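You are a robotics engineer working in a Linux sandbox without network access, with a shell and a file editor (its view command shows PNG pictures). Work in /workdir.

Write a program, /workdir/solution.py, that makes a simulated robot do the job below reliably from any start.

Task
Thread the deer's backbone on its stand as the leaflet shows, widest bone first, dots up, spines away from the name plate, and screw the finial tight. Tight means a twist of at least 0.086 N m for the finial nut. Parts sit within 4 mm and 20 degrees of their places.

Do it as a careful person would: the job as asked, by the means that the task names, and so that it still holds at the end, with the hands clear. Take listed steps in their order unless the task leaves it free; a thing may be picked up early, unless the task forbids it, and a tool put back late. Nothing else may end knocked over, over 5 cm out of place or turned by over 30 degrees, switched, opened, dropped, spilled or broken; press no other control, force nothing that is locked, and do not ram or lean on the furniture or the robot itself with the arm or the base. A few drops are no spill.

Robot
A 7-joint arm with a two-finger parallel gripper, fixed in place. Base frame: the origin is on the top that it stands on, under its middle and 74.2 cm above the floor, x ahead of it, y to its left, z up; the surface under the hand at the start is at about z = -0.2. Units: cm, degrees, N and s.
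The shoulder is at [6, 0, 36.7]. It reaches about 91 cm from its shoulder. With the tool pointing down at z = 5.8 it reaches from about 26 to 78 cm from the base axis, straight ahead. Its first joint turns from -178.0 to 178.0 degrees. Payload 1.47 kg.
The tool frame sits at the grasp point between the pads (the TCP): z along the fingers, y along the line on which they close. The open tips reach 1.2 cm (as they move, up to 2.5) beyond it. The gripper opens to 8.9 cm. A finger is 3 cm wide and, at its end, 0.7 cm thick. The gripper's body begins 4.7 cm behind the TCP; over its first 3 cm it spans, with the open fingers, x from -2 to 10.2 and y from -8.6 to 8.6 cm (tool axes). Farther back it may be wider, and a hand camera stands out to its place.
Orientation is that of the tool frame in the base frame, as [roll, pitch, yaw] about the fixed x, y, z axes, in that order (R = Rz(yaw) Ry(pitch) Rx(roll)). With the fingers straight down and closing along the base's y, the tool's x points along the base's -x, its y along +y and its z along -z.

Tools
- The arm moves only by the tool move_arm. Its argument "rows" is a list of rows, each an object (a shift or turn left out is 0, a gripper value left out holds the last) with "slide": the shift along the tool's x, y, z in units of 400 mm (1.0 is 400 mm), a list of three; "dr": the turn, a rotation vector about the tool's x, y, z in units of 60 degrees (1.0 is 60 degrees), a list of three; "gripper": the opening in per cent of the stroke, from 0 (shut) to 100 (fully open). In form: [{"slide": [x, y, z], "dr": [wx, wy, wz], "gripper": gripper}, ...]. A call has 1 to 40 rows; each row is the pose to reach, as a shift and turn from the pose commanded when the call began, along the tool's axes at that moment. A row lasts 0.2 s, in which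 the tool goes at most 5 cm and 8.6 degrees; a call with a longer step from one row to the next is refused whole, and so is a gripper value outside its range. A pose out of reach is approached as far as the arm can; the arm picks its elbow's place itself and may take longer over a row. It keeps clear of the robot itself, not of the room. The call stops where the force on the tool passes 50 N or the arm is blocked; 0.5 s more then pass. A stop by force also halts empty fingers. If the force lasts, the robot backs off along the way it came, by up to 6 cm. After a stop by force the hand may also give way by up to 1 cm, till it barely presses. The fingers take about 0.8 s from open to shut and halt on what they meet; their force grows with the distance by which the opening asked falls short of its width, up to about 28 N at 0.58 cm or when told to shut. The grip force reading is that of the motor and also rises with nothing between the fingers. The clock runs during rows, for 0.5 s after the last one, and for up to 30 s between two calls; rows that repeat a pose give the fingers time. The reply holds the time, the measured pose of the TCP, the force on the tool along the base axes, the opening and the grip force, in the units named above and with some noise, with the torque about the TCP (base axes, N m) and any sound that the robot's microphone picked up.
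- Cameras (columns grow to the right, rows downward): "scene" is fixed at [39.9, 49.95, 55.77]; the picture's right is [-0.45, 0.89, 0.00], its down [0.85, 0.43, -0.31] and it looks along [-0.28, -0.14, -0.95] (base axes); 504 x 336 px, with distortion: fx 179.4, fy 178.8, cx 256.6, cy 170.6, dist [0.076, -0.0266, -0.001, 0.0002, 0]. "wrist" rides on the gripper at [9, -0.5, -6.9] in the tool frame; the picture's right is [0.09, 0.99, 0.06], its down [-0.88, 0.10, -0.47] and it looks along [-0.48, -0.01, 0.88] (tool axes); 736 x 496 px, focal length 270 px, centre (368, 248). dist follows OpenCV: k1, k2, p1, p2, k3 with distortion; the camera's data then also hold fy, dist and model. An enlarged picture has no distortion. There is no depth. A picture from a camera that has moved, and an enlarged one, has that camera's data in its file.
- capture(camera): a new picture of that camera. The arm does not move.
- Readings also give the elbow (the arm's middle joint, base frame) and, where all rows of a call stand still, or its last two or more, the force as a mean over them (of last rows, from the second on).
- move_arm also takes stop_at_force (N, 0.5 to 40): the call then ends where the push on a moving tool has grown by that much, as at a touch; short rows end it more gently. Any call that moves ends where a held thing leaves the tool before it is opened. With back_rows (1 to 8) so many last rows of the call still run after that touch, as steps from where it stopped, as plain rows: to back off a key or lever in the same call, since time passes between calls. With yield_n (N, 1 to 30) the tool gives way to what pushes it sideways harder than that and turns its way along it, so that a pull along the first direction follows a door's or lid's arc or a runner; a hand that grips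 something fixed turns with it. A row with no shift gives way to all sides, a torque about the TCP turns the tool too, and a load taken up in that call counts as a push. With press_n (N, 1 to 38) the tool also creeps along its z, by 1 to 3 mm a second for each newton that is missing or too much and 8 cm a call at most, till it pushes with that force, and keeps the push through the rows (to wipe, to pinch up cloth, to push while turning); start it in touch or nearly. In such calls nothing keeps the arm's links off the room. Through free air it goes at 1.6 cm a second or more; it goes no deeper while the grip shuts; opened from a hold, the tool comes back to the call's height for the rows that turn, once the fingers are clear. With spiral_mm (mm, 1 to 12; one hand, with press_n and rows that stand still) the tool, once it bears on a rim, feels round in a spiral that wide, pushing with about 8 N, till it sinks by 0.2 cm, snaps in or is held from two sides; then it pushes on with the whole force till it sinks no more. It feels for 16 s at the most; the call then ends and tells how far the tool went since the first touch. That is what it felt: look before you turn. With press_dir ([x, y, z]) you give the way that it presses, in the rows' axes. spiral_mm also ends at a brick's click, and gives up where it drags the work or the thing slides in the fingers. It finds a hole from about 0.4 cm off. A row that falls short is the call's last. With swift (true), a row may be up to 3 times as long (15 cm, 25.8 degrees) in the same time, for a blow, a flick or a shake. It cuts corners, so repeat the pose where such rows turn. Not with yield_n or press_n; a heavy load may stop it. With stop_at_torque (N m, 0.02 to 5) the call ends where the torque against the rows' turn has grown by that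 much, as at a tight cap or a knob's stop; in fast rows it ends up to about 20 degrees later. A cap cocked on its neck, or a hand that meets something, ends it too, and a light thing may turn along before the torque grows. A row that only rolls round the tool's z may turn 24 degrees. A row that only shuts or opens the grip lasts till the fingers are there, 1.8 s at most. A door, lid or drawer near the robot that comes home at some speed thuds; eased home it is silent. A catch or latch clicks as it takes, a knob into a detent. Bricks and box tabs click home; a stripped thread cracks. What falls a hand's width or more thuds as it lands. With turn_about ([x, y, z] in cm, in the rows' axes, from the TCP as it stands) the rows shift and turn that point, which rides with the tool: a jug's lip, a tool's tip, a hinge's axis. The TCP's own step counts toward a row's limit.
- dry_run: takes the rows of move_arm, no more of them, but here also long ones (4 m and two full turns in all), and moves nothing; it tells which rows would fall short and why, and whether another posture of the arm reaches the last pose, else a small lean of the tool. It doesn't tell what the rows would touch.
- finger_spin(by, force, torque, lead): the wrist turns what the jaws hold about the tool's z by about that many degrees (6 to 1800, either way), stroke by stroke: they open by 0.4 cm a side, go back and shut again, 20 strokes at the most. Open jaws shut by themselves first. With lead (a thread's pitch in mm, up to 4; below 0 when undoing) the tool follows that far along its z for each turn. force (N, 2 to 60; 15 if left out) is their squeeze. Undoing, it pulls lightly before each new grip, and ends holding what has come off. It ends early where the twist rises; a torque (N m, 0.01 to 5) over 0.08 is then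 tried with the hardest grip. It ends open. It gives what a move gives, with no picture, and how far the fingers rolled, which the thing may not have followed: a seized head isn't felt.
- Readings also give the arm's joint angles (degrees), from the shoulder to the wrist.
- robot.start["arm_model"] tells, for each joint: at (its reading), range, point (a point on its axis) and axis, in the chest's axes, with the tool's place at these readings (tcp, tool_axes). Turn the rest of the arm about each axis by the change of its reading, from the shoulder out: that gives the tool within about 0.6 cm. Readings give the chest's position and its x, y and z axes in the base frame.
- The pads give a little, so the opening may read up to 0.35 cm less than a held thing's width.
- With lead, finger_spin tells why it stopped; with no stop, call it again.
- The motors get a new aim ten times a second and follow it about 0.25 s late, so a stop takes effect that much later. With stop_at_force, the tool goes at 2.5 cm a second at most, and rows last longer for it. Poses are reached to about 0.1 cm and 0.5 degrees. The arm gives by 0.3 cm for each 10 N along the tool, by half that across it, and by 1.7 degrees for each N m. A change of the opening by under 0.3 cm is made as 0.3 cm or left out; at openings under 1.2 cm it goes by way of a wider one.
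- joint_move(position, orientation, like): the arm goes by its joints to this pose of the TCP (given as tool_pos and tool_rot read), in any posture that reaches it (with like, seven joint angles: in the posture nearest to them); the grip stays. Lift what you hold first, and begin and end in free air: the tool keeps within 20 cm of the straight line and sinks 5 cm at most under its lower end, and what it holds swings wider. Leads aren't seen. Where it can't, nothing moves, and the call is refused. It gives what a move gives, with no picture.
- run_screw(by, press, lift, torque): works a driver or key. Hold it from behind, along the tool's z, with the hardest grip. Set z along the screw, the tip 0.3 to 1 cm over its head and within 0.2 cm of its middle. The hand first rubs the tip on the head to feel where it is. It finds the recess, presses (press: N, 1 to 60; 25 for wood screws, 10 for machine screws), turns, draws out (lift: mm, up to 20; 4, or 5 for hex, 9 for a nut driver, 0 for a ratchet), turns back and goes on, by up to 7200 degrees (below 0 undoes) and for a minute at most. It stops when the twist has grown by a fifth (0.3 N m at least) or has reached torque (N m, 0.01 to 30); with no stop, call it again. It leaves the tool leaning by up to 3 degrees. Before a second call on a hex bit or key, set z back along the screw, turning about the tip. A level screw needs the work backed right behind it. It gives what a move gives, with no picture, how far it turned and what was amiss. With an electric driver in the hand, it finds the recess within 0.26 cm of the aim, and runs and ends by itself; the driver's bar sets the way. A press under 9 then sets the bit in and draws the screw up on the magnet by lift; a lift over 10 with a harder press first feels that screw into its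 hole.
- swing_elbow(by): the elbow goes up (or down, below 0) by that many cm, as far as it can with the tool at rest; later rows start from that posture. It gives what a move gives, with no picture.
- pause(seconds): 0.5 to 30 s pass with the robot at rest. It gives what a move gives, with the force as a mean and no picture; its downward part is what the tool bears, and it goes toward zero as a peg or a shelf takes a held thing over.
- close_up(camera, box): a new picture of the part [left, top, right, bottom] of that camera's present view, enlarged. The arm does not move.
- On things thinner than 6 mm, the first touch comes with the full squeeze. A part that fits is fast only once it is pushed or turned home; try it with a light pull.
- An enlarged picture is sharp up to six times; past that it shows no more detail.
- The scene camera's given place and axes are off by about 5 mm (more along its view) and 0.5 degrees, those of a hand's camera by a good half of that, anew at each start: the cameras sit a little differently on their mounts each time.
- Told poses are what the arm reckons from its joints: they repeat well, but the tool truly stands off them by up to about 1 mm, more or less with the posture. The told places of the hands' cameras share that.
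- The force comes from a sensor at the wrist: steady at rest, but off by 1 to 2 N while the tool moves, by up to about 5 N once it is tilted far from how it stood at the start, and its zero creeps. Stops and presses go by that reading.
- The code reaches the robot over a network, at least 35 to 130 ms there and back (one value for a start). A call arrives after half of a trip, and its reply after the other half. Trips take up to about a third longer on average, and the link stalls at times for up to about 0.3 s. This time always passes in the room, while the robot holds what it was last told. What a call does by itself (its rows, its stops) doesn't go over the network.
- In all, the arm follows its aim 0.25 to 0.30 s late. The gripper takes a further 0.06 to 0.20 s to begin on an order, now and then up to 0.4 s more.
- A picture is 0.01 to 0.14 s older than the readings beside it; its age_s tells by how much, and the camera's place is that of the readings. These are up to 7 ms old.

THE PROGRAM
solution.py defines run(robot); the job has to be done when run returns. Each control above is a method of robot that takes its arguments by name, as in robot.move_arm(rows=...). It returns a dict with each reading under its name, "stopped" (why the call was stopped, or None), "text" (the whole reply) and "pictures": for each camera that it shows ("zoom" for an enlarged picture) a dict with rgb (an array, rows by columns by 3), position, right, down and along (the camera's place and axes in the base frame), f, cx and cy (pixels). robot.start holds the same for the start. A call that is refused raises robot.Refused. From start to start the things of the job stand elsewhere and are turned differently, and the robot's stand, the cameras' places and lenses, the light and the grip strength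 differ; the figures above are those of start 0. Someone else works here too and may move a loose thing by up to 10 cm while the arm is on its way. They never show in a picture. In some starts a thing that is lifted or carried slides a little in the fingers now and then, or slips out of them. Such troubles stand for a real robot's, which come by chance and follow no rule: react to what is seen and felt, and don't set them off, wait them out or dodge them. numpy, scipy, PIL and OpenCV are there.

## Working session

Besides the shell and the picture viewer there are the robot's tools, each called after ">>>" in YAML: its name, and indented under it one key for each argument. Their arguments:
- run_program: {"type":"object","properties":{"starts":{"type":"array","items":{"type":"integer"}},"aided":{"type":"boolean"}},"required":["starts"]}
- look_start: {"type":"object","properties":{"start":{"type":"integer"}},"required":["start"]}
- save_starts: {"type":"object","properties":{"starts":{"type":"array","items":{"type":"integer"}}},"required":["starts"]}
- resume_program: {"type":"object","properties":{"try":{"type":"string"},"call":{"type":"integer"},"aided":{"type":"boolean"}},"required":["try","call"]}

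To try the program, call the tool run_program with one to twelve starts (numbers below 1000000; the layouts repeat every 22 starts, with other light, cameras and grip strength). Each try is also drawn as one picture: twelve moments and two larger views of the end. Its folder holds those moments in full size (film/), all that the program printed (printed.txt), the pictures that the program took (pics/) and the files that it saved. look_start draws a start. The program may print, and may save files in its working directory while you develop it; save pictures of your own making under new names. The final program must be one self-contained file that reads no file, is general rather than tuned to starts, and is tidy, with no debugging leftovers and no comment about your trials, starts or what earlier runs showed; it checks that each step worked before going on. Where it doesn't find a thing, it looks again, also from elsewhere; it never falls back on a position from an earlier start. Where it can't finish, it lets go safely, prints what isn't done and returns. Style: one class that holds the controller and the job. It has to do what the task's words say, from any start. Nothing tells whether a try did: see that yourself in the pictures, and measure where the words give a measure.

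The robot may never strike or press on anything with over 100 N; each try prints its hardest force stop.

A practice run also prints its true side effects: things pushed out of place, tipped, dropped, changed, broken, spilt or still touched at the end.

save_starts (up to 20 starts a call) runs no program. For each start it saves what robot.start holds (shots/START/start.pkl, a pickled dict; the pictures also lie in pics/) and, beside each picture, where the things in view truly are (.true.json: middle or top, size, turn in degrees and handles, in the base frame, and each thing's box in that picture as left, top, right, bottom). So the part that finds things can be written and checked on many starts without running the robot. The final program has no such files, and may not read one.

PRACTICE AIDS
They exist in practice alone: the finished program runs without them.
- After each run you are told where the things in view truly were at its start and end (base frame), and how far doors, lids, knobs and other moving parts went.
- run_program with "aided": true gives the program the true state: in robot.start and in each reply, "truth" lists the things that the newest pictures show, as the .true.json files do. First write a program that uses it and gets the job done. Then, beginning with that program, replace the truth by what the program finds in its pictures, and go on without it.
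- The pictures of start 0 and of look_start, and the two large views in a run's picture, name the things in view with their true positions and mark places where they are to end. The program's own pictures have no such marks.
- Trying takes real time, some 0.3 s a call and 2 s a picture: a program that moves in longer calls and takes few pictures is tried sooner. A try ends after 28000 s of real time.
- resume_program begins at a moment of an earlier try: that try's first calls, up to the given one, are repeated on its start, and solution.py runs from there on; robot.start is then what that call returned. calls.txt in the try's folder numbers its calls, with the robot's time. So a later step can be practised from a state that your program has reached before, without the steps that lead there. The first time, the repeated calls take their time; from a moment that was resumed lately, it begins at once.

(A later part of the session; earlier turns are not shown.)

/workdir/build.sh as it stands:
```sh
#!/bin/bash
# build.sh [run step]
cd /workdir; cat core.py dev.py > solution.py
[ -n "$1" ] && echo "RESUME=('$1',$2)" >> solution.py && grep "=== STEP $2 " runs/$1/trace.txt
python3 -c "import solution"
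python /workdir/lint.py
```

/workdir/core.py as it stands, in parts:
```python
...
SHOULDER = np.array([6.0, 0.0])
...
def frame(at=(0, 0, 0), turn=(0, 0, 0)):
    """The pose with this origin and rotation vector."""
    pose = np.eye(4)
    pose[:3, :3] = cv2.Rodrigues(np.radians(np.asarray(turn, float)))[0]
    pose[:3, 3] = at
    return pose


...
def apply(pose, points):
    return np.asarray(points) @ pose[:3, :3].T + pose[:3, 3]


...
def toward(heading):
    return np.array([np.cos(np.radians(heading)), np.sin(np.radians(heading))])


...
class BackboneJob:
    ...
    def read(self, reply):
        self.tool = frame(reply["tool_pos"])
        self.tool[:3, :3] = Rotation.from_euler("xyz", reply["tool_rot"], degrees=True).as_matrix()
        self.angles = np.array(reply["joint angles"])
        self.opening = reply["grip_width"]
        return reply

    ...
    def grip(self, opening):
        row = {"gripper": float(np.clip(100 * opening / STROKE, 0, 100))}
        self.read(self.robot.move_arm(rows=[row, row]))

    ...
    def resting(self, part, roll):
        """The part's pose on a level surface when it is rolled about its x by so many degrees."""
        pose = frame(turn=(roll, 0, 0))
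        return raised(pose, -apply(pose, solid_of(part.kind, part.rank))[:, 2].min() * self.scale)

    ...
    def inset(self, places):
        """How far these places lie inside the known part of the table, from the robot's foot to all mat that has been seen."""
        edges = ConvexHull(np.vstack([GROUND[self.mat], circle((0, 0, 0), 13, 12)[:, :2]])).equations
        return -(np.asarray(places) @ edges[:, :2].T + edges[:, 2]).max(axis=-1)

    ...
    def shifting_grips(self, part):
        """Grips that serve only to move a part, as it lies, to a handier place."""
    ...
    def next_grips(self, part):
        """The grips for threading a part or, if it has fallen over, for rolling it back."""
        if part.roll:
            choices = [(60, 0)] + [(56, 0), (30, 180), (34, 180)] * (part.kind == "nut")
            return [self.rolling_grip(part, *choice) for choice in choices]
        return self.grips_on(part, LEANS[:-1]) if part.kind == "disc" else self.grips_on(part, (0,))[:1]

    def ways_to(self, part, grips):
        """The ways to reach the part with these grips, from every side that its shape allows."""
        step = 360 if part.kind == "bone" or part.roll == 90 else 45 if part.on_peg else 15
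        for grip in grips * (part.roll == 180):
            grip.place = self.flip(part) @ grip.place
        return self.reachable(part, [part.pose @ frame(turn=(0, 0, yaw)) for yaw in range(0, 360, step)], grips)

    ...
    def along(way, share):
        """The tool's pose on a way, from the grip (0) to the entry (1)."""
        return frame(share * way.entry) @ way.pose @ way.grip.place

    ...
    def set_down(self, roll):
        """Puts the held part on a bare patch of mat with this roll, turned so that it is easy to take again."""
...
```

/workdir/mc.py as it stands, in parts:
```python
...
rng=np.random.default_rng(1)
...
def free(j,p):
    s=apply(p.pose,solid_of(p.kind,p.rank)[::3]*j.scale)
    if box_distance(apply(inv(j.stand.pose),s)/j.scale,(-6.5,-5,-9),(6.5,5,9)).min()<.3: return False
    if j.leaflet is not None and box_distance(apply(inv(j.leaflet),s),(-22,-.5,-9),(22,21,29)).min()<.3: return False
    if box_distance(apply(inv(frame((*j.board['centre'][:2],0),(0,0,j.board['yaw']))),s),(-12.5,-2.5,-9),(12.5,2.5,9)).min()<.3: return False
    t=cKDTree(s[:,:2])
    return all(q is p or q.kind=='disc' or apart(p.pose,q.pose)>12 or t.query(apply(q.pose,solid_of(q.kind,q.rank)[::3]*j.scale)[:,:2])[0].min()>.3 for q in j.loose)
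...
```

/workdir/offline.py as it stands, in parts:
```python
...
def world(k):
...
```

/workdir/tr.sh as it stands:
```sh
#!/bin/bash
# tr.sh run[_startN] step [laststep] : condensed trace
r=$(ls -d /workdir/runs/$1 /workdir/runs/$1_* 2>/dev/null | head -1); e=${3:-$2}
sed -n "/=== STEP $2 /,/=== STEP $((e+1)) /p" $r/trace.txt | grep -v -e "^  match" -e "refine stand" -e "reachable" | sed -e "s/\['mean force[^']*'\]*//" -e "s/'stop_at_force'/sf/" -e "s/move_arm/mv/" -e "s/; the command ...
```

```bash
cd /workdir && cat dev.py && W=170 ./tr.sh 036_start143 13 | head -70
```

```text
# ================= development wrapper =================
import time, pickle, traceback, os
np.set_printoptions(precision=2, suppress=True, linewidth=200)
def P(T): return f"{T[:3,3]} yaw {heading_of(T[:2,0]):.1f} tilt {tilt_of(T):.1f}"
class Spy:
    def __init__(s, r): s.r=r; s.start=r.start; s.Refused=r.Refused; s.n=0; s.pic=0; s.truth=r.start.get('truth'); s.clock=0; s.f=open('trace.txt','w')
    def log(s,*a): print(*a,file=s.f); s.f.flush()
    def __getattr__(s, name):
        def call(**kw):
            try: r=getattr(s.r,name)(**kw)
            except s.Refused as e: s.log('   REFUSED',name,{k:v for k,v in kw.items() if k!='rows'},e); raise
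            s.n+=1; s.truth=r.get('truth',s.truth); s.clock=r.get('clock',s.clock)
            if r.get('pictures'): s.pic+=1
            if name not in('capture','close_up'):
                known=('clock','tool_pos','tool_rot','contact_force','torque','grip_width','grip_force','joint angles','elbow','joints allow','chest')
                extra=[l for l in r['text'].split('\n') if not l.startswith(known)]
                s.log(f"   #{s.n} t{r.get('clock')} {name}",len(kw.get('rows',[])) or '',{k:v for k,v in kw.items() if k not in('rows','position','orientation','like')} or '',r.get('tool_pos'),'F',r.get('contact_force'),'Tz',r.get('torque',[0]*3)[2],'w',r.get('grip_width'),r.get('grip_force'),*(['q',np.round(r['joint angles']).astype(int)] if name=='joint_move' else []),'STOP '+str(r['stopped']) if r.get('stopped') else '',extra or '')
            return r
        return call
class Dev(BackboneJob):
    k=0
    def log(s,*a): s.robot.log(*a)
    def view_of(s,p):
        v=super().view_of(p); v.n=s.robot.n; v.pic=s.robot.pic
        with open('views.pkl','ab') as f: pickle.dump(dict(n=v.n,pic=v.pic,tool=v.tool,f=v.f,centre=v.centre,opening=v.opening,mount=s.mount,told=s.told_mount,scale=s.scale,table=s.table,stand=s.stand and (s.stand.pose,s.stand.load),held=s.held and (s.held.kind,s.held.rank,s.held.in_hand)),f)
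        return v
    def refine(s,view,part,pose,free,*a,**k):
        out,q=super().refine(view,part,pose,free,*a,**k); views=[view]
        s.log(f'  refine {part.kind} pic{[v.pic for v in views]} q{q:.2f}',P(out),'d',(out-pose)[:3,3])
        if DRAW:
          for v in views:
            im=np.clip(v.image[...,::-1]*1.2,0,255).astype(np.uint8).copy()
            for p in s.trace(v,part,out,False)[1]: cv2.circle(im,tuple(int(a) for a in np.round(p*8)),10,(255,0,255),-1,cv2.LINE_AA,3)
            cv2.putText(im,f'q{q:.2f}',(600,30),0,1,(0,255,255),2); cv2.imwrite(f'o{v.pic:03d}_{part.kind}.jpg',im)
        return out,q
    def match(s,view,guesses,anchor,*a):
        r=super().match(view,guesses,anchor,*a); s.log(f'  match {r[1].kind} pic{view.pic} score {r[0]:.2f}',r[2][:3,3]); return r
    def spot(s):
        r=super().spot(); s.log('spot pic',s.lens.pic,[(k,p[:2].round().tolist()) for k,p in r],'leaflet',s.leaflet is not None and P(s.leaflet))
        cv2.imwrite('map.png',np.uint8(np.dstack([s.paper,s.mat,s.paper&~s.mat]))[::-1]*255); return r
    def adjust(s,x):
        r=super().adjust(x); e=inv(s.told_mount)@s.mount; s.log('adjust',r,len(x),'mount',e[:3,3],turn_of(e),'scale %.4f table %.3f'%(s.scale,s.table))
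        for p in s.loose+[s.stand]: s.log('    ',p.kind,p.rank,P(p.pose))
        return r
    def measure_held(s,*a):
        r=super().measure_held(*a); s.log('held',r,s.held and (s.held.in_hand[:3,3].round(3).tolist(),'axis',np.degrees(s.held.in_hand[:2,2]))); return r
def wrap(name):
    def f(s,*a,**k):
        d=lambda x:(f'{x.kind}{getattr(x,"rank","")} '+(P(x.pose) if hasattr(x,'pose') else '') if isinstance(x,Record) and hasattr(x,'kind') else f'[{len(x)}]' if isinstance(x,list) else P(x) if isinstance(x,np.ndarray) and x.shape==(4,4) else '' if callable(x) or isinstance(x,Record) else str(x))
        if name not in QUIET: s.log('>',name,*map(d,a))
        t=time.time(); r=getattr(BackboneJob,name)(s,*a,**k); s.log('<',name,d(r),'(%.1fs)'%(time.time()-t)); return r
    setattr(Dev,name,f)
QUIET='inspect reachable lowest_height sees_name_plate is_seated locate_rod'.split()
for n in QUIET+'survey calibrate find_front pick fetch thread add screw_finial set_down lift lead_bone lead_disc shake_down check_stand line_up start_finial tighten review spin'.split():
    if hasattr(BackboneJob,n): wrap(n)
DRAW=True
RESUME=None
def stepwrap(name):
    inner=getattr(Dev,name)
    def f(s,*a):
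        s.k+=1
        if RESUME and s.k<RESUME[1]: return
        if RESUME and s.k==RESUME[1]: s.__dict__.update(pickle.load(open(f'/workdir/runs/{RESUME[0]}/state{s.k}.pkl','rb')))
        if RESUME and s.k==RESUME[1]: s.wanted=([each for rank in range(BONES) for each in (("disc", 0), ("bone", rank))][1:] + [("nut", 0)])[s.k-2:]
        st={k:v for k,v in s.__dict__.items() if k!='robot'}
        if s.k>1:
            for p in s.loose+[s.stand]+s.dismissed: p.view=None
            st['lens']=Record(**{**s.lens.__dict__,'image':np.zeros(s.lens.image.shape[:2]+(0,))})
            pickle.dump(st,open(f'state{s.k}.pkl','wb')); s.log(f'=== STEP {s.k} after call {s.robot.n}')
        try: return inner(s,*a)
        except Exception: print(traceback.format_exc()[-500:]); raise
    setattr(Dev,name,f)
for n in 'prepare add screw_finial'.split(): stepwrap(n)
SKIP=False
DROPS=None   # function(rng) -> {step: [hooks]}
def _grip(s,o): s.last_grip=o; return BackboneJob.grip(s,o)
Dev.grip=_grip
PLAN={}
def drop(s,why):
    s.log('!!! DROP',why,s.held.kind,P(s.tool@s.held.in_hand)); g=s.last_grip; s.grip(s.opening+0.9); s.grip(g)
    v=s.close_view(np.r_[(s.tool@s.held.in_hand)[:2,3],0],14); cv2.imwrite(f'drop{s.k}_{why}.jpg',np.uint8(s.wide_view().image[...,::-1]))
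def dropwrap(name,hook):
    inner=getattr(Dev,name)
    def f(s,*a):
        todo=PLAN.get(s.k)
        if todo and s.held:
            if todo[0]==hook: drop(s,todo.pop(0))
            elif hook=='low' and todo[0]=='mid':
                goal=s.tool.copy(); goal[:3,3]=(goal[:3,3]*.7+s.rod_view_pose(0)[:3,3]*.3); goal[2,3]=15; s.travel(goal); drop(s,todo.pop(0))
            elif hook=='tip' and name=='line_up': pass
        r=inner(s,*a)
        if todo and s.held and name=='line_up' and todo[0]=='tip' and r: drop(s,todo.pop(0))
        return r
    setattr(Dev,name,f)
dropwrap('check_stand','low'); dropwrap('locate_rod','stand'); dropwrap('line_up','none')
DRILL=None
LIE=[]
def _dots(s,*a):
    r=BackboneJob.shows_dots(s,*a); return r if r is None or not LIE else not r
Dev.shows_dots=_dots
_sd=Dev.set_down
def _set(s,roll):
    if roll==0: LIE.clear()
    return _sd(s,roll)
Dev.set_down=_set
def drill(s,rng):
    s.prepare(); s.k+=1
    for kind,rank,n in DRILL(rng):
        try:
            if n<0:
                n=0; p=s.find(kind,rank); p.pose=p.pose@s.flip(p); p.roll=180; LIE.append(1)
            for i in range(n+1):
                s.log(f'=== STEP {s.k} after call {s.robot.n}'); c=s.robot.n
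                s.fetch(kind,rank,1); ok=s.measure_held(); print(s.k,kind,rank,'fetched',ok,'calls',s.robot.n-c); s.k+=1
                if i==n: s.set_down(0); break
                room=cv2.distanceTransform(np.uint8(s.bare), cv2.DIST_L2, 5)*CELL
                for place in peaks(np.float32(20+np.minimum(room,18)-abs(norm(GROUND-SHOULDER,axis=2)-48)/4),0,6,6):
                    if s.travel(hand_frame((*place,rng.uniform(10,18)),heading_of(place-SHOULDER)+rng.choice([-90,90])+rng.uniform(-20,20),rng.uniform(40,85) if kind=='bone' else rng.uniform(0,60))): break
                s.log('!!! DROP'); s.grip(5); s.let_go(); s.travel(hand_frame(s.tool[:3,3]+(0,0,3),heading_of(s.tool[:2,3]-SHOULDER)))
        except RuntimeError as e: print(s.k,kind,rank,'FAILED',e); s.k+=1; s.retire()
def run(robot):
    if SKIP: Dev.tighten=lambda s:(_ for _ in ()).throw(RuntimeError('SKIPPED the spinning'))
    t=time.time(); spy=Spy(robot)
    if DROPS: PLAN.update(DROPS(np.random.default_rng(int(robot.start['pictures']['wrist']['rgb'].sum()) if 'wrist' in robot.start.get('pictures',{}) else 0))); print(PLAN)
    try: drill(Dev(spy),np.random.default_rng(int(abs(robot.start['tool_pos'][0])*100))) if DRILL else Dev(spy).run()
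    except Exception: print(traceback.format_exc()[-900:])
    print('real %.0f s'%(time.time()-t))
=== STEP 13 after call 583
> screw_finial
> fetch nut 0 0
> pick nut0 [ 75.16 -28.12  -0.3 ] yaw 0.0 [23]
   #584 t815.6 mv 2  [48.28, -14.9, 24.95] F [-0.2, 0.5, -0.6] Tz 0.0 w 3.88 0.0  
   #585 t818.5 joint_move   [74.81, -27.96, 7.58] F [0.1, 0.5, -0.7] Tz -0.01 w 3.88 0.1 q [-22  70   0  52  -2  48   9]  
> review nut0 [ 75.16 -28.12  -0.3 ] yaw 0.0
   #586 t819.6 pause  {'seconds': 0.5} [74.8, -27.93, 7.58] F [0.0, 0.4, -0.6] Tz -0.01 w 3.88 0.0  
  refine nut pic[187] q0.94 [ 75.18 -28.    -0.16] yaw 0.0 d [ 0.06 -0.    0.14]
< inspect nut0 [ 75.12 -27.97  -0.3 ] yaw 0.0 (0.7s)
< review nut0 [ 75.12 -27.97  -0.3 ] yaw 0.0 (1.2s)
> lift nut0 [ 75.12 -27.97  -0.3 ] yaw 0.0 
   #588 t821.0 mv 2  [74.81, -27.79, 5.14] F [-0.2, 0.4, -0.2] Tz -0.01 w 3.88 0.1  
   #589 t823.2 mv 8 {sf: 5} [74.81, -27.73, 2.58] F [-0.1, 0.6, -0.5] Tz -0.01 w 3.88 0.1  
   #590 t824.6 mv 2  [74.81, -27.73, 2.58] F [-0.3, 0.8, -0.5] Tz -0.01 w 2.45 27.4  
   #591 t826.7 mv 7  [74.79, -27.73, 4.0] F [-0.2, 0.5, -1.2] Tz -0.01 w 2.45 28.3  
   #592 t828.2 mv 5  [74.85, -27.83, 7.61] F [-0.1, 0.5, -0.7] Tz -0.01 w 0.0 22.6 STOP stopped in row 5: the held thing left the tool
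   #593 t829.8 mv 2  [74.87, -27.83, 7.62] F [0.0, 0.5, -0.6] Tz -0.01 w 3.88 0.0  
   #594 t830.9 mv 2  [74.87, -27.83, 7.62] F [0.0, 0.4, -0.6] Tz -0.01 w 3.88 0.0  
< lift False (7.5s)
< pick False (11.4s)
> pick nut0 [ 75.12 -27.97  -0.3 ] yaw 0.0 [14]
   #595 t832.6 mv 2  [74.87, -27.83, 7.62] F [-0.1, 0.5, -0.7] Tz -0.01 w 3.88 0.0  
   #596 t833.4 joint_move   [74.87, -27.83, 7.62] F [0.1, 0.4, -0.6] Tz -0.01 w 3.88 0.0 q [-22  70   0  52  -2  48   9]  
> review nut0 [ 75.12 -27.97  -0.3 ] yaw 0.0
   #597 t834.5 pause  {'seconds': 0.5} [74.87, -27.83, 7.62] F [0.0, 0.4, -0.6] Tz -0.01 w 3.88 0.0  
< inspect None (0.8s)
< review None (1.4s)
< pick False (2.8s)
   #599 t836.4 mv 2  [74.76, -27.75, 7.63] F [-0.1, 0.6, -0.5] Tz -0.01 w 8.87 0.1  
   #600 t837.9 mv 4  [74.79, -27.77, 14.04] F [0.1, 0.4, -0.6] Tz -0.01 w 8.87 0.2  
> survey  [ 74.87 -27.83]
   #601 t840.2 joint_move   [54.5, -28.02, 34.99] F [0.0, 0.3, -0.7] Tz -0.03 w 8.87 0.0 q [-28  -1  -2 126   0  25  -1]  
spot pic 189 [('bone', [67.0, -14.0]), ('bone', [43.0, -18.0]), ('bone', [71.0, -10.0]), ('bone', [64.0, -84.0]), ('bone', [78.0, -4.0]), ('bone', [51.0, -87.0]), ('stand
  refine nut pic[190] q0.50 [ 74.2  -34.27  -3.83] yaw 0.0 d [ 1.11 -0.24 -3.53]
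  refine nut pic[190] q0.48 [ 72.61 -33.9    1.91] yaw 100.5 tilt 160.1 d [0.02 0.14 0.17]
  refine nut pic[190] q0.83 [ 72.21 -34.75   1.43] yaw 145.3 tilt 87.8 d [-0.28  0.09  0.55]
< inspect nut0 [ 72.39 -34.78   0.89] yaw 145.3 tilt 87.8 (1.2s)
< inspect None (0.8s)
< inspect None (0.8s)
< survey True (5.5s)
   #606 t844.4 joint_move   [68.69, -35.99, 10.18] F [-0.1, 0.6, -0.6] Tz -0.02 w 8.87 0.1 q [-33  65   1  55   9  54 -60]  
> review nut0 [ 72.39 -34.78   0.89] yaw 145.3 tilt 87.8
   #607 t845.5 pause  {'seconds': 0.5} [68.7, -35.99, 10.22] F [0.0, 0.6, -0.6] Tz -0.02 w 8.87 0.1  
  refine nut pic[193] q0.61 [ 72.93 -33.97  -0.59] yaw 0.0 d [-0.01  0.05 -0.29]
  refine nut pic[193] q0.60 [ 73.06 -33.96   1.43] yaw 149.8 tilt 170.7 d [ 0.04  0.02 -0.43]
  refine nut pic[193] q0.68 [ 72.45 -34.72   0.67] yaw 146.1 tilt 85.4 d [-0.08  0.08 -0.21]
  refine nut pic[193] q0.57 [ 72.68 -33.93  -0.36] yaw 89.9 tilt 14.3 d [ 0.25  0.04 -0.46]
  refine nut pic[193] q0.59 [ 72.92 -34.08  -0.72] yaw 0.1 tilt 5.1 d [-0.02 -0.06 -0.42]
< inspect nut0 [ 72.47 -34.72   0.87] yaw 146.1 tilt 85.4 (0.9s)
< review nut0 [ 72.47 -34.72   0.87] yaw 146.1 tilt 85.4 (1.5s)
   #609 t849.0 joint_move   [70.64, -29.66, 10.24] F [-0.2, 0.5, -0.6] Tz 0.0 w 8.87 0.1 q [-22  59  -1  66  -7  47  44]  
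> review nut0 [ 72.47 -34.72   0.87] yaw 146.1 tilt 85.4
   #610 t850.2 pause  {'seconds': 0.5} [70.66, -29.67, 10.26] F [-0.3, 0.5, -0.6] Tz 0.01 w 8.87 0.1  
  refine nut pic[194] q0.58 [ 73.21 -33.93  -0.02] yaw 0.0 d [-0.04  0.04  0.28]
  refine nut pic[194] q0.52 [ 73.03 -34.18   0.88] yaw 157.4 tilt 149.9 d [-0.01  0.11 -0.87]
  refine nut pic[194] q0.79 [ 72.48 -34.84   1.28] yaw 146.3 tilt 86.5 d [ 0.21 -0.15  0.4 ]
< inspect nut0 [ 72.48 -34.84   1.28] yaw 146.3 tilt 86.5 (0.8s)
< review nut0 [ 72.48 -34.84   1.28] yaw 146.3 tilt 86.5 (1.6s)
   #612 t852.8 joint_move   [68.36, -33.15, 10.66] F [0.0, 0.4, -0.7] Tz -0.02 w 8.87 0.1 q [-29  56   0  71   4  43 -20]  
> review nut0 [ 72.48 -34.84   1.28] yaw 146.3 tilt 86.5
   #613 t853.9 pause  {'seconds': 0.5} [68.34, -33.2, 10.65] F [-0.1, 0.4, -0.5] Tz -0.01 w 8.87 0.0  
  refine nut pic[195] q0.63 [ 72.89 -33.91  -0.78] yaw 0.0 d [-0.01 -0.01 -0.48]
  refine nut pic[195] q0.58 [ 72.48 -33.88   0.59] yaw 90.3 tilt 154.8 d [-0.15  0.16 -1.16]
  refine nut pic[195] q0.69 [ 72.51 -34.73   1.02] yaw 146.2 tilt 86.1 d [0.04 0.05 0.14]
  refine nut pic[195] q0.64 [ 72.49 -33.78  -0.65] yaw 74.6 tilt 26.5 d [ 0.09  0.07 -0.75]
  refine nut pic[195] q0.59 [ 72.91 -33.98  -0.64] yaw -0.1 tilt 2.6 d [ 0.01 -0.08 -0.34]
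< inspect nut0 [ 72.49 -34.72   0.88] yaw 146.2 tilt 86.1 (0.9s)
< review nut0 [ 72.49 -34.72   0.88] yaw 146.2 tilt 86.1 (1.5s)
   #615 t856.5 joint_move   [69.55, -37.09, 10.16] F [0.0, 0.5, -0.5] Tz -0.02 w 8.87 0.0 q [-34  76   2  34   8  67 -76]  
```

```bash
cd /workdir && cat > mc3.py <<'E'
from offline import *
import sys,time
from scipy.spatial import cKDTree
exec(open('mc.py').read().split('direct=bad')[0].split("mode=sys")[0]); exec('def free'+open('mc.py').read().split('def free')[1].split('direct=bad')[0])
N=int(sys.argv[1]); ROLLS=[int(a) for a in sys.argv[2:]]
stat={}
for k in range(22):
    j=world(k)
    if not hasattr(j,'board'): continue
    nut=[q for q in j.loose if q.kind=='nut']
    if not nut: continue
    nut=nut[0]; j.stand.load=13.9; j.pegs=[q.pose[:2,3] for q in j.loose if q.kind=='disc']; out=[]
    for i in range(N):
        p=Record(**nut.__dict__); j.loose=[p]; j.held=None
        for _ in range(50):
            c=nut.pose[:2,3] if i%2 else j.stand.pose[:2,3]
            p.pose=frame((*(c+toward(rng.uniform(0,360))*(rng.uniform(0,10) if i%2 else rng.uniform(6,20))),j.table),(0,0,rng.uniform(0,360)))
            if free(j,p) and j.inset(p.pose[:2,3])>1: break
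        p.roll=int(rng.choice(ROLLS)); p.pose=p.pose@j.resting(p,p.roll)
        t=time.time(); w=j.ways_to(p,j.next_grips(p)); res='direct'
        roll=p.roll-90
        if not w: w=j.ways_to(p,j.shifting_grips(p)); res='shift' if w else 'none'; roll=p.roll
        if w and roll>=0:
            way=w[0]; j.held=p; p.grip=way.grip; p.in_hand=inv(way.grip.place); j.loose=[]; j.opening=2.4; j.tool=j.along(way,1)
            got=[]
            j.approach=lambda ways:next(iter(ways),None); j.glide=lambda *a,**k:True; j.grip=lambda o:None
            try: j.set_down(roll)
            except RuntimeError: res+='-noroom'
        stat[res]=stat.get(res,0)+1; stat['T']=max(stat.get('T',0),time.time()-t)
        if res not in('direct','shift'):
            l=apply(inv(j.stand.pose),p.pose[:3,3])[:2]
            out.append(f"{res} roll{p.roll}@{p.pose[0,3]:.0f},{p.pose[1,3]:.0f}"+(f" st{l[0]:.0f},{l[1]:.0f}" if norm(l)<17 else f" R{norm(p.pose[:2,3]-SHOULDER):.0f} in{j.inset(p.pose[:2,3]):.0f}"))
    if out: print(k,' | '.join(out))
print(stat)
E
time timeout 550 python mc3.py 10 90
```

```text
1 none roll90@48,-6 st-3,7 | none roll90@76,-49 R85 in18
2 none roll90@54,-30 st1,7
5 none roll90@87,-32 R87 in14
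9 none roll90@40,47 st-2,7
19 none roll90@51,1 st1,7
{'direct': 84, 'T': 0.9006402492523193, 'shift': 110, 'none': 6}
real	1m1.953s
user	1m1.307s
sys	0m0.800s
```

```bash
cd /workdir && ./build.sh && echo "DRILL=lambda r:[('nut',0,6)]" >> solution.py && cat sm.sh ev.sh tr.sh
```

```text
#!/bin/bash
# sm.sh RUNNO : the unusual events of each try
for d in /workdir/runs/$1*; do echo "## $(basename $d)"; awk '/^=== STEP/{s=$3} /DROP|STOP|heard|REFUSED|held False|^< (line_up|lead_bone|lead_disc|is_seated|pick|locate_rod|survey|tighten|start_finial) False|^> set_down|^> survey|^> shake/{l=$0; sub(/; the commanded.*/,"",l); sub(/\{.position.*\}/,"",l); sub(/the force on the tool changed.*/,"force",l); sub(/\[.mean force[^\]]*\]./,"",l); sub(/ \([0-9.]*s\)/,"",l); gsub(/ +/," ",l); print s": "substr(l,1,200)}' $d/trace.txt | uniq -c | sed 's/^ *1 //' | head -${N:-25}; done
#!/bin/bash
# ev.sh run step : decisions after a drop
W=${W:-130} ./tr.sh $1 $2 | sed -n "/${3:-DROP}/,\$p" | grep -e DROP -e "^> pick" -e "^< review" -e "^< inspect [bdn]" -e "^< lift" -e "^> survey" -e "^> set_down" -e STOP -e "^held" -e REFUSED -e heard | sed 's/ ([0-9.]*s)//' | uniq | head -${N:-30}
#!/bin/bash
# tr.sh run[_startN] step [laststep] : condensed trace
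r=$(ls -d /workdir/runs/$1 /workdir/runs/$1_* 2>/dev/null | head -1); e=${3:-$2}
sed -n "/=== STEP $2 /,/=== STEP $((e+1)) /p" $r/trace.txt | grep -v -e "^  match" -e "refine stand" -e "reachable" | sed -e "s/\['mean force[^']*'\]*//" -e "s/'stop_at_force'/sf/" -e "s/move_arm/mv/" -e "s/; the commanded pose.*//" -e 's/ tilt 0.0//' | cut -c1-${W:-170}
```

>>> run_program:
  starts: [135,143,3,8]
  aided: true

```text
start 135: the program ran to its end; ended at 632 s after 401 calls; force stops 0; side effects: none; picture: runs/037_start135/film.png
truly, at the start (base frame, cm): red-dotted vertebra middle [29.5, -53.9, 0.5], turned 26.0 degrees; felt disc middle [39.8, -38.7, 1.4], turned -55.0 degrees; orange-dotted vertebra middle [19.6, -4.0, 0.5], turned 51.0 degrees; felt disc middle [42.8, -42.8, 1.4], turned -55.0 degrees; yellow-dotted vertebra middle [17.0, -24.2, 0.5], turned -164.0 degrees; felt disc middle [45.7, -47.0, 1.4], turned -55.0 degrees; green-dotted vertebra middle [38.8, -62.4, 0.5], turned 69.0 degrees; felt disc middle [48.7, -51.1, 1.4], turned -55.0 degrees; blue-dotted vertebra middle [34.3, -31.8, 0.5], turned 96.0 degrees; felt disc middle [51.6, -55.3, 1.4], turned -55.0 degrees; purple-dotted vertebra middle [3.8, -32.4, 0.5], turned -165.0 degrees; finial nut middle [37.1, -46.6, 0.6], turned -123.0 degrees; backbone leaflet middle [49.2, -20.4, 13.2], turned -55.0 degrees; backbone stand middle [26.3, -37.8, 8.3], turned -52.0 degrees; disc board middle [45.7, -47.0, 0.8], turned -55.0 degrees
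truly, at the end (base frame, cm): red-dotted vertebra middle [29.5, -53.9, 0.5], turned 25.0 degrees; felt disc middle [39.8, -38.7, 1.4], turned -55.0 degrees; orange-dotted vertebra middle [19.6, -4.0, 0.5], turned 51.0 degrees; felt disc middle [42.8, -42.8, 1.4], turned -55.0 degrees; yellow-dotted vertebra middle [17.0, -24.2, 0.5], turned -164.0 degrees; felt disc middle [45.7, -47.0, 1.4], turned -55.0 degrees; green-dotted vertebra middle [38.8, -62.4, 0.5], turned 69.0 degrees; felt disc middle [48.7, -51.1, 1.4], turned -55.0 degrees; blue-dotted vertebra middle [34.3, -31.8, 0.5], turned 96.0 degrees; felt disc middle [51.6, -55.3, 1.4], turned -55.0 degrees; purple-dotted vertebra middle [3.8, -32.4, 0.5], turned -165.0 degrees; finial nut middle [3.2, -48.0, 0.6], turned 42.0 degrees; backbone stand middle [26.3, -37.8, 8.3], turned -52.0 degrees; disc board middle [45.7, -47.0, 0.8], turned -55.0 degrees
2 nut 0 fetched True calls 10
3 nut 0 fetched True calls 69
4 nut 0 fetched True calls 30
5 nut 0 fetched True calls 37
6 nut 0 fetched True calls 47
7 nut 0 fetched True calls 46
8 nut 0 fetched True calls 51
real 580 s

start 143: the program ran to its end; ended at 466 s after 331 calls; force stops 0; side effects: none; picture: runs/037_start143/film.png
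truly, at the start (base frame, cm): red-dotted vertebra middle [24.7, 6.7, 0.7], turned 132.0 degrees; felt disc middle [52.7, -12.2, 1.7], turned -41.0 degrees; orange-dotted vertebra middle [35.2, -29.6, 0.7], turned 118.0 degrees; felt disc middle [56.5, -15.6, 1.7], turned -41.0 degrees; yellow-dotted vertebra middle [60.7, -51.3, 0.7], turned 66.0 degrees; felt disc middle [60.3, -19.0, 1.7], turned -41.0 degrees; green-dotted vertebra middle [39.6, -39.0, 0.7], turned -33.0 degrees; felt disc middle [64.2, -22.3, 1.7], turned -41.0 degrees; blue-dotted vertebra middle [44.9, -2.4, 0.7], turned 31.0 degrees; felt disc middle [68.0, -25.7, 1.7], turned -41.0 degrees; purple-dotted vertebra middle [21.4, -14.3, 0.7], turned -29.0 degrees; finial nut middle [75.1, -28.0, 0.8], turned -32.0 degrees; backbone leaflet middle [60.1, 6.9, 13.0], turned -48.0 degrees; backbone stand middle [41.6, -15.5, 8.6], turned -43.0 degrees
truly, at the end (base frame, cm): red-dotted vertebra middle [24.7, 6.7, 0.7], turned 132.0 degrees; felt disc middle [52.7, -12.2, 1.7], turned -41.0 degrees; orange-dotted vertebra middle [35.2, -29.6, 0.7], turned 118.0 degrees; felt disc middle [56.5, -15.6, 1.7], turned -41.0 degrees; yellow-dotted vertebra middle [60.7, -51.3, 0.7], turned 66.0 degrees; felt disc middle [60.3, -19.0, 1.7], turned -41.0 degrees; green-dotted vertebra middle [40.0, -38.9, 0.7], turned -29.0 degrees; felt disc middle [64.2, -22.3, 1.7], turned -41.0 degrees; blue-dotted vertebra middle [44.9, -2.4, 0.7], turned 31.0 degrees; felt disc middle [68.0, -25.7, 1.7], turned -41.0 degrees; purple-dotted vertebra middle [21.4, -14.3, 0.7], turned -29.0 degrees; finial nut middle [37.1, -41.8, 0.9], turned 123.0 degrees
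2 nut 0 fetched True calls 62
3 nut 0 FAILED it was not found
real 496 s

start 3: the program ran to its end; ended at 532 s after 330 calls; force stops 0; side effects: none; picture: runs/037_start3/film.png
truly, at the start (base frame, cm): red-dotted vertebra middle [29.5, -53.9, 0.5], turned 26.0 degrees; felt disc middle [39.8, -38.7, 1.4], turned -55.0 degrees; orange-dotted vertebra middle [19.6, -4.0, 0.5], turned 51.0 degrees; felt disc middle [42.8, -42.8, 1.4], turned -55.0 degrees; yellow-dotted vertebra middle [17.0, -24.2, 0.5], turned -164.0 degrees; felt disc middle [45.7, -47.0, 1.4], turned -55.0 degrees; green-dotted vertebra middle [38.8, -62.4, 0.5], turned 69.0 degrees; felt disc middle [48.7, -51.1, 1.4], turned -55.0 degrees; blue-dotted vertebra middle [34.3, -31.8, 0.5], turned 96.0 degrees; felt disc middle [51.6, -55.3, 1.4], turned -55.0 degrees; purple-dotted vertebra middle [3.8, -32.4, 0.5], turned -165.0 degrees; finial nut middle [37.1, -46.6, 0.6], turned -123.0 degrees; backbone stand middle [26.3, -37.8, 8.3], turned -52.0 degrees; backbone leaflet middle [49.2, -20.4, 13.2], turned -55.0 degrees; disc board middle [45.7, -47.0, 0.8], turned -55.0 degrees
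truly, at the end (base frame, cm): red-dotted vertebra middle [29.5, -53.9, 0.5], turned 26.0 degrees; felt disc middle [39.8, -38.7, 1.4], turned -55.0 degrees; orange-dotted vertebra middle [19.6, -4.0, 0.5], turned 51.0 degrees; felt disc middle [42.8, -42.8, 1.4], turned -55.0 degrees; yellow-dotted vertebra middle [17.0, -24.2, 0.5], turned -164.0 degrees; felt disc middle [45.7, -47.0, 1.4], turned -55.0 degrees; green-dotted vertebra middle [38.8, -62.4, 0.5], turned 69.0 degrees; felt disc middle [48.7, -51.1, 1.4], turned -55.0 degrees; blue-dotted vertebra middle [34.3, -31.8, 0.5], turned 96.0 degrees; felt disc middle [51.6, -55.3, 1.4], turned -55.0 degrees; purple-dotted vertebra middle [3.8, -32.4, 0.5], turned -165.0 degrees; finial nut middle [-7.8, -40.7, 0.6], turned -98.0 degrees; backbone stand middle [26.3, -37.8, 8.3], turned -52.0 degrees
2 nut 0 fetched True calls 10
3 nut 0 fetched True calls 49
4 nut 0 fetched True calls 15
5 nut 0 fetched True calls 52
6 nut 0 fetched True calls 40
7 nut 0 fetched True calls 15
8 nut 0 fetched True calls 45
real 478 s

start 8: the program ran to its end; ended at 646 s after 388 calls; force stops 0; side effects: none; picture: runs/037_start8/film.png
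truly, at the start (base frame, cm): red-dotted vertebra middle [34.7, -13.1, 0.0], turned -8.0 degrees; felt disc middle [65.9, -10.1, 1.0], turned -30.0 degrees; orange-dotted vertebra middle [32.7, 12.0, 0.0], turned 0.0 degrees; felt disc middle [70.3, -12.7, 1.0], turned -30.0 degrees; yellow-dotted vertebra middle [62.4, -21.3, 0.0], turned -31.0 degrees; felt disc middle [74.7, -15.2, 1.0], turned -30.0 degrees; green-dotted vertebra middle [46.9, 12.7, 0.0], turned -84.0 degrees; felt disc middle [79.1, -17.7, 1.0], turned -30.0 degrees; blue-dotted vertebra middle [59.9, 0.9, 0.0], turned 108.0 degrees; felt disc middle [83.5, -20.2, 1.0], turned -30.0 degrees; purple-dotted vertebra middle [52.8, -27.0, 0.0], turned 71.0 degrees; finial nut middle [56.3, -15.6, 0.2], turned 96.0 degrees; backbone leaflet middle [71.9, 14.3, 12.7], turned -40.0 degrees; backbone stand middle [49.3, -6.9, 7.9], turned 7.0 degrees
truly, at the end (base frame, cm): red-dotted vertebra middle [34.7, -13.1, 0.0], turned -8.0 degrees; felt disc middle [65.9, -10.1, 1.0], turned -30.0 degrees; orange-dotted vertebra middle [32.7, 12.0, 0.0], turned 0.0 degrees; felt disc middle [70.3, -12.7, 1.0], turned -30.0 degrees; yellow-dotted vertebra middle [62.4, -21.3, 0.0], turned -31.0 degrees; felt disc middle [74.7, -15.2, 1.0], turned -30.0 degrees; green-dotted vertebra middle [46.9, 12.7, 0.0], turned -84.0 degrees; felt disc middle [79.1, -17.7, 1.0], turned -30.0 degrees; blue-dotted vertebra middle [59.9, 0.9, 0.0], turned 108.0 degrees; felt disc middle [83.5, -20.2, 1.0], turned -30.0 degrees; purple-dotted vertebra middle [52.8, -27.0, 0.0], turned 71.0 degrees; finial nut middle [24.4, 43.7, 0.2], turned -87.0 degrees
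2 nut 0 fetched True calls 10
3 nut 0 fetched True calls 15
4 nut 0 fetched True calls 50
5 nut 0 fetched True calls 50
6 nut 0 fetched True calls 55
7 nut 0 fetched True calls 29
8 nut 0 fetched True calls 51
real 607 s
```

```bash
cd /workdir && N=60 ./ev.sh 037_start143 2 fetch; echo; N=60 ./ev.sh 037_start143 3 fetch; N=12 ./sm.sh 037 | grep -v set_down | head -60
```

```text
> pick nut0 [ 75.13 -28.05  -0.26] yaw 0.0 [24]
< inspect nut0 [ 75.11 -27.96  -0.26] yaw 0.0
< review nut0 [ 75.11 -27.96  -0.26] yaw 0.0
< lift True
> set_down 0
> pick nut0 [ 53.25 -33.    -0.26] yaw -80.0 [24]
< inspect nut0 [ 53.23 -33.04  -0.26] yaw 0.0
< review nut0 [ 53.23 -33.04  -0.26] yaw 0.0
   #91 t87.8 mv 5  [53.16, -33.01, 7.52] F [0.0, 0.2, -0.2] Tz 0.0 w 0.0 22.9 STOP stopped in row 5: the held thing left the tool
< lift False
> pick nut0 [ 53.23 -33.04  -0.26] yaw 0.0 [24]
< review None
> survey  [ 53.25 -33.08]
< inspect nut0 [ 59.92 -35.28   0.91] yaw -114.7 tilt 84.6
> pick nut0 [ 59.92 -35.28   0.91] yaw -114.7 tilt 84.6 [4]
< inspect nut0 [ 59.89 -35.25   0.9 ] yaw -114.5 tilt 84.2
< review nut0 [ 59.89 -35.25   0.9 ] yaw -114.5 tilt 84.2
< lift True
> set_down 0
   #117 t126.7 mv 22 {sf: 3} [25.64, -38.48, 2.3] F [0.1, 0.1, 0.1] Tz 0.0 w 2.45 27.6 STOP stopped in row 22: the force on the to
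> pick nut0 [ 23.75 -38.75  -0.26] yaw -80.0 [24]
< inspect nut0 [ 23.7  -38.85  -0.26] yaw 0.0
< review nut0 [ 23.7  -38.85  -0.26] yaw 0.0
< lift True
held True ([0.033, -0.008, 2.797], 'axis', array([0.5 , 0.14]))
   REFUSED joint_move {'position': [23.742123025403316, -38.744106735066524, 11.826262181901868], 'orientation': [-179.99106256184
!!! DROP
   #136 t172.2 mv 2  [23.73, -38.74, 11.83] F [0.2, 0.3, -0.3] Tz -0.07 w 5.03 0.1  , 'heard: thud']

> survey  [ 23.72 -38.78]
< inspect nut0 [ 38.06 -41.48   0.91] yaw -68.5 tilt 84.7
> survey  [ 23.72 -38.78]
< inspect nut0 [ 38.1  -41.48   0.91] yaw -68.5 tilt 84.6
## 037_start135
: > survey [ 44.44 -19.49]
2: !!! DROP
2:  #84 t77.0 move_arm 2 [14.28, -69.51, 17.34] F [-0.1, 0.1, -0.1] Tz 0.0 w 4.98 0.0 , 'heard: thud']
3: > survey [ 14.27 -69.51]
3: < pick False
3:  #105 t105.3 move_arm 8 {'stop_at_force': 5} [29.43, -46.99, 3.12] F [-0.4, 0.1, 0.8] Tz -0.01 w 3.88 0.5 STOP stopped in row 8: force
3: < pick False
3:  #112 t113.7 move_arm 8 {'stop_at_force': 5} [29.49, -47.0, 3.12] F [-0.4, 0.3, 0.5] Tz 0.0 w 3.88 0.4 STOP stopped in row 8: force
3: < pick False
3:  #125 t138.5 move_arm 22 {'stop_at_force': 3} [12.22, -46.62, 2.67] F [-0.5, 0.3, 0.4] Tz 0.06 w 2.32 27.6 STOP stopped in row 22: force
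## 037_start143
: > survey [ 41.95 -15.61]
2:  #91 t87.8 move_arm 5 [53.16, -33.01, 7.52] F [0.0, 0.2, -0.2] Tz 0.0 w 0.0 22.9 STOP stopped in row 5: the held thing left the tool
      2 2: < pick False
2: > survey [ 53.25 -33.08]
2:  #117 t126.7 move_arm 22 {'stop_at_force': 3} [25.64, -38.48, 2.3] F [0.1, 0.1, 0.1] Tz 0.0 w 2.45 27.6 STOP stopped in row 22: force
2:  REFUSED joint_move it found no way there; nothing moved
2: !!! DROP
2:  #136 t172.2 move_arm 2 [23.73, -38.74, 11.83] F [0.2, 0.3, -0.3] Tz -0.07 w 5.03 0.1 , 'heard: thud']
3: > survey [ 23.72 -38.78]
3: < survey False
## 037_start3
: > survey [ 25.87 -37.84]
2: !!! DROP
2:  #85 t96.6 move_arm 2 [10.76, -40.47, 12.75] F [0.3, 0.1, 0.1] Tz -0.02 w 4.95 0.0 , 'heard: thud']
3: > survey [ 10.75 -40.44]
3:  REFUSED joint_move it found no way there; nothing moved
3:  #121 t177.2 move_arm 22 {'stop_at_force': 3} [9.01, -46.17, 2.11] F [1.2, -0.7, 2.2] Tz -0.13 w 2.44 24.4 STOP stopped in row 22: force
3: !!! DROP
3:  #138 t203.6 move_arm 2 [6.99, -50.51, 17.67] F [0.1, -0.1, 0.3] Tz -0.01 w 5.04 0.0 , 'heard: thud']
4: > survey [ 7.01 -50.54]
4: !!! DROP
## 037_start8
: > survey [49.43 -6.69]
2: !!! DROP
3: > survey [35.02 38.24]
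3: !!! DROP
3:  #113 t111.9 move_arm 2 [30.54, 41.01, 16.47] F [-0.4, 0.1, 0.2] Tz -0.01 w 5.04 0.0 , 'heard: thud']
4: > survey [30.55 40.97]
4:  #137 t156.7 move_arm 21 {'stop_at_force': 3} [37.71, 28.16, 1.86] F [0.6, 0.1, 1.4] Tz -0.01 w 2.29 23.5 STOP stopped in row 21: force
4:  #152 t184.2 move_arm 21 {'stop_at_force': 3} [41.62, 33.29, 1.67] F [-0.1, 0.1, 0.5] Tz 0.0 w 2.39 22.6 STOP stopped in row 21: force
4:  REFUSED joint_move it found no way there; nothing moved
4: !!! DROP
```

```bash
cd /workdir && W=200 N=60 ./ev.sh 037_start135 3 fetch; for s in 135 3 8; do echo "## $s"; grep -c "set_down 90" runs/037_start$s/trace.txt; grep -c "pick False" runs/037_start$s/trace.txt; done
```

```text
> survey  [ 14.27 -69.51]
< inspect nut0 [ 29.44 -45.79   1.52] yaw -62.0 tilt 151.4
> pick nut0 [ 29.44 -45.79   1.52] yaw -62.0 tilt 151.4 [8]
< inspect nut0 [ 29.46 -45.76   1.54] yaw -62.6 tilt 154.2
< review nut0 [ 29.46 -45.76   1.54] yaw -62.6 tilt 154.2
< lift False
> pick nut0 [ 29.46 -45.76   1.54] yaw -62.6 tilt 154.2 [8]
< inspect nut0 [ 29.43 -45.74   1.54] yaw -62.9 tilt 154.2
< review nut0 [ 29.43 -45.74   1.54] yaw -62.9 tilt 154.2
   #105 t105.3 mv 8 {sf: 5} [29.43, -46.99, 3.12] F [-0.4, 0.1, 0.8] Tz -0.01 w 3.88 0.5 STOP stopped in row 8: the force on the tool changed by as much as was asked
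< lift False
> pick nut0 [ 29.43 -45.74   1.54] yaw -62.9 tilt 154.2 [8]
< inspect nut0 [ 29.45 -45.75   1.54] yaw -62.8 tilt 154.2
< review nut0 [ 29.45 -45.75   1.54] yaw -62.8 tilt 154.2
   #112 t113.7 mv 8 {sf: 5} [29.49, -47.0, 3.12] F [-0.4, 0.3, 0.5] Tz 0.0 w 3.88 0.4 STOP stopped in row 8: the force on the tool changed by as much as was asked
< lift False
> pick nut0 [ 29.45 -45.75   1.54] yaw -62.8 tilt 154.2 [7]
< inspect nut0 [ 29.44 -45.76   1.54] yaw -63.4 tilt 154.2
< review nut0 [ 29.44 -45.76   1.54] yaw -63.4 tilt 154.2
< lift True
> set_down 90
   #125 t138.5 mv 22 {sf: 3} [12.22, -46.62, 2.67] F [-0.5, 0.3, 0.4] Tz 0.06 w 2.32 27.6 STOP stopped in row 22: the force on the tool changed by as much as was asked
> pick nut0 [ 12.25 -47.5    0.74] yaw 0.0 tilt 90.0 [2]
< inspect nut0 [ 12.14 -47.86   0.68] yaw 2.8 tilt 84.2
< review nut0 [ 12.14 -47.86   0.68] yaw 2.8 tilt 84.2
< lift True
> set_down 0
   #140 t167.1 mv 21 {sf: 3} [11.28, -45.89, 2.11] F [-0.5, 0.2, 0.3] Tz 0.11 w 2.43 27.8 STOP stopped in row 21: the force on the tool changed by as much as was asked
> pick nut0 [ 11.25 -47.75  -0.47] yaw 0.0 [24]
< inspect nut0 [ 11.33 -47.93  -0.47] yaw 0.0
< review nut0 [ 11.33 -47.93  -0.47] yaw 0.0
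< lift True
held True ([0.071, 0.02, 2.797], 'axis', array([0.17, 0.07]))
!!! DROP
   #157 t191.1 mv 2  [8.22, -51.72, 12.58] F [-0.7, 0.3, -0.1] Tz -0.04 w 5.05 0.0  , 'heard: thud']
## 135
4
4
## 3
3
2
## 8
4
0
```

```bash
cd /workdir && for s in 135 3 8; do echo "## $s"; grep -e "^> lift" -e "^> set_down" -e "^< lift" runs/037_start$s/trace.txt | sed 's/ ([0-9.]*s)//' | grep -B2 -A2 "set_down 90" | cut -c1-80 | paste -sd' ' | sed 's/ -- /\n/g' | cut -c1-260; done; cp core.py keep/core_v10.py; ./build.sh
```

```text
## 135
> lift nut0 [ 29.44 -45.76   1.54] yaw -63.4 tilt 154.2  < lift True > set_down 90 > lift nut0 [ 12.14 -47.86   0.68] yaw 2.8 tilt 84.2  < lift True
> lift nut0 [ -2.41 -57.92   1.26] yaw 88.2 tilt 124.7  < lift True > set_down 90 > lift nut0 [  6.11 -48.11   0.72] yaw 20.1 tilt 89.1  < lift True
> lift nut0 [ 19.03 -51.86   1.55] yaw -140.3 tilt 154.6  < lift True > set_down 90 > lift nut0 [  6.16 -48.18   0.68] yaw -99.0 tilt 84.2  < lift True
> lift nut0 [ 14.56 -54.43   1.66] yaw 69.0 tilt 179.3  < lift True > set_down 90 > lift nut0 [  3.   -47.96   0.68] yaw -0.5 tilt 84.1  < lift True
## 3
> lift nut0 [ 22.58 -42.78   1.46] yaw -98.2 tilt 154.1  < lift True > set_down 90 > lift nut0 [  9.44 -47.88   0.6 ] yaw -0.6 tilt 84.4  < lift True
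> lift nut0 [  3.94 -45.07   0.61] yaw -140.6 tilt 84.6  < lift True > set_down 90 > lift nut0 [ 14.61 -51.56   0.6 ] yaw -120.4 tilt 84.1  < lift True
> lift nut0 [  3.57 -46.13   1.19] yaw 50.5 tilt 125.0  < lift True > set_down 90 > lift nut0 [ -8.06 -40.85   0.6 ] yaw 0.1 tilt 84.5  < lift True
## 8
> lift nut0 [30.68 38.53  1.12] yaw 99.1 tilt 155.1  < lift True > set_down 90 > lift nut0 [38.01 27.11  0.26] yaw 18.7 tilt 84.6  < lift True
> lift nut0 [ 39.17 -34.28   1.12] yaw -46.5 tilt 154.8  < lift True > set_down 90 > lift nut0 [ 49.96 -42.81   0.3 ] yaw -40.1 tilt 89.4  < lift True
> lift nut0 [51.24 38.95  1.23] yaw 82.3 tilt 179.1  < lift True > set_down 90 > lift nut0 [39.14 35.12  0.26] yaw 20.8 tilt 84.2  < lift True
> lift nut0 [35.16 36.07  1.12] yaw 119.1 tilt 154.9  < lift True > set_down 90 > lift nut0 [21.87 38.53  0.26] yaw -79.2 tilt 84.3  < lift True
```

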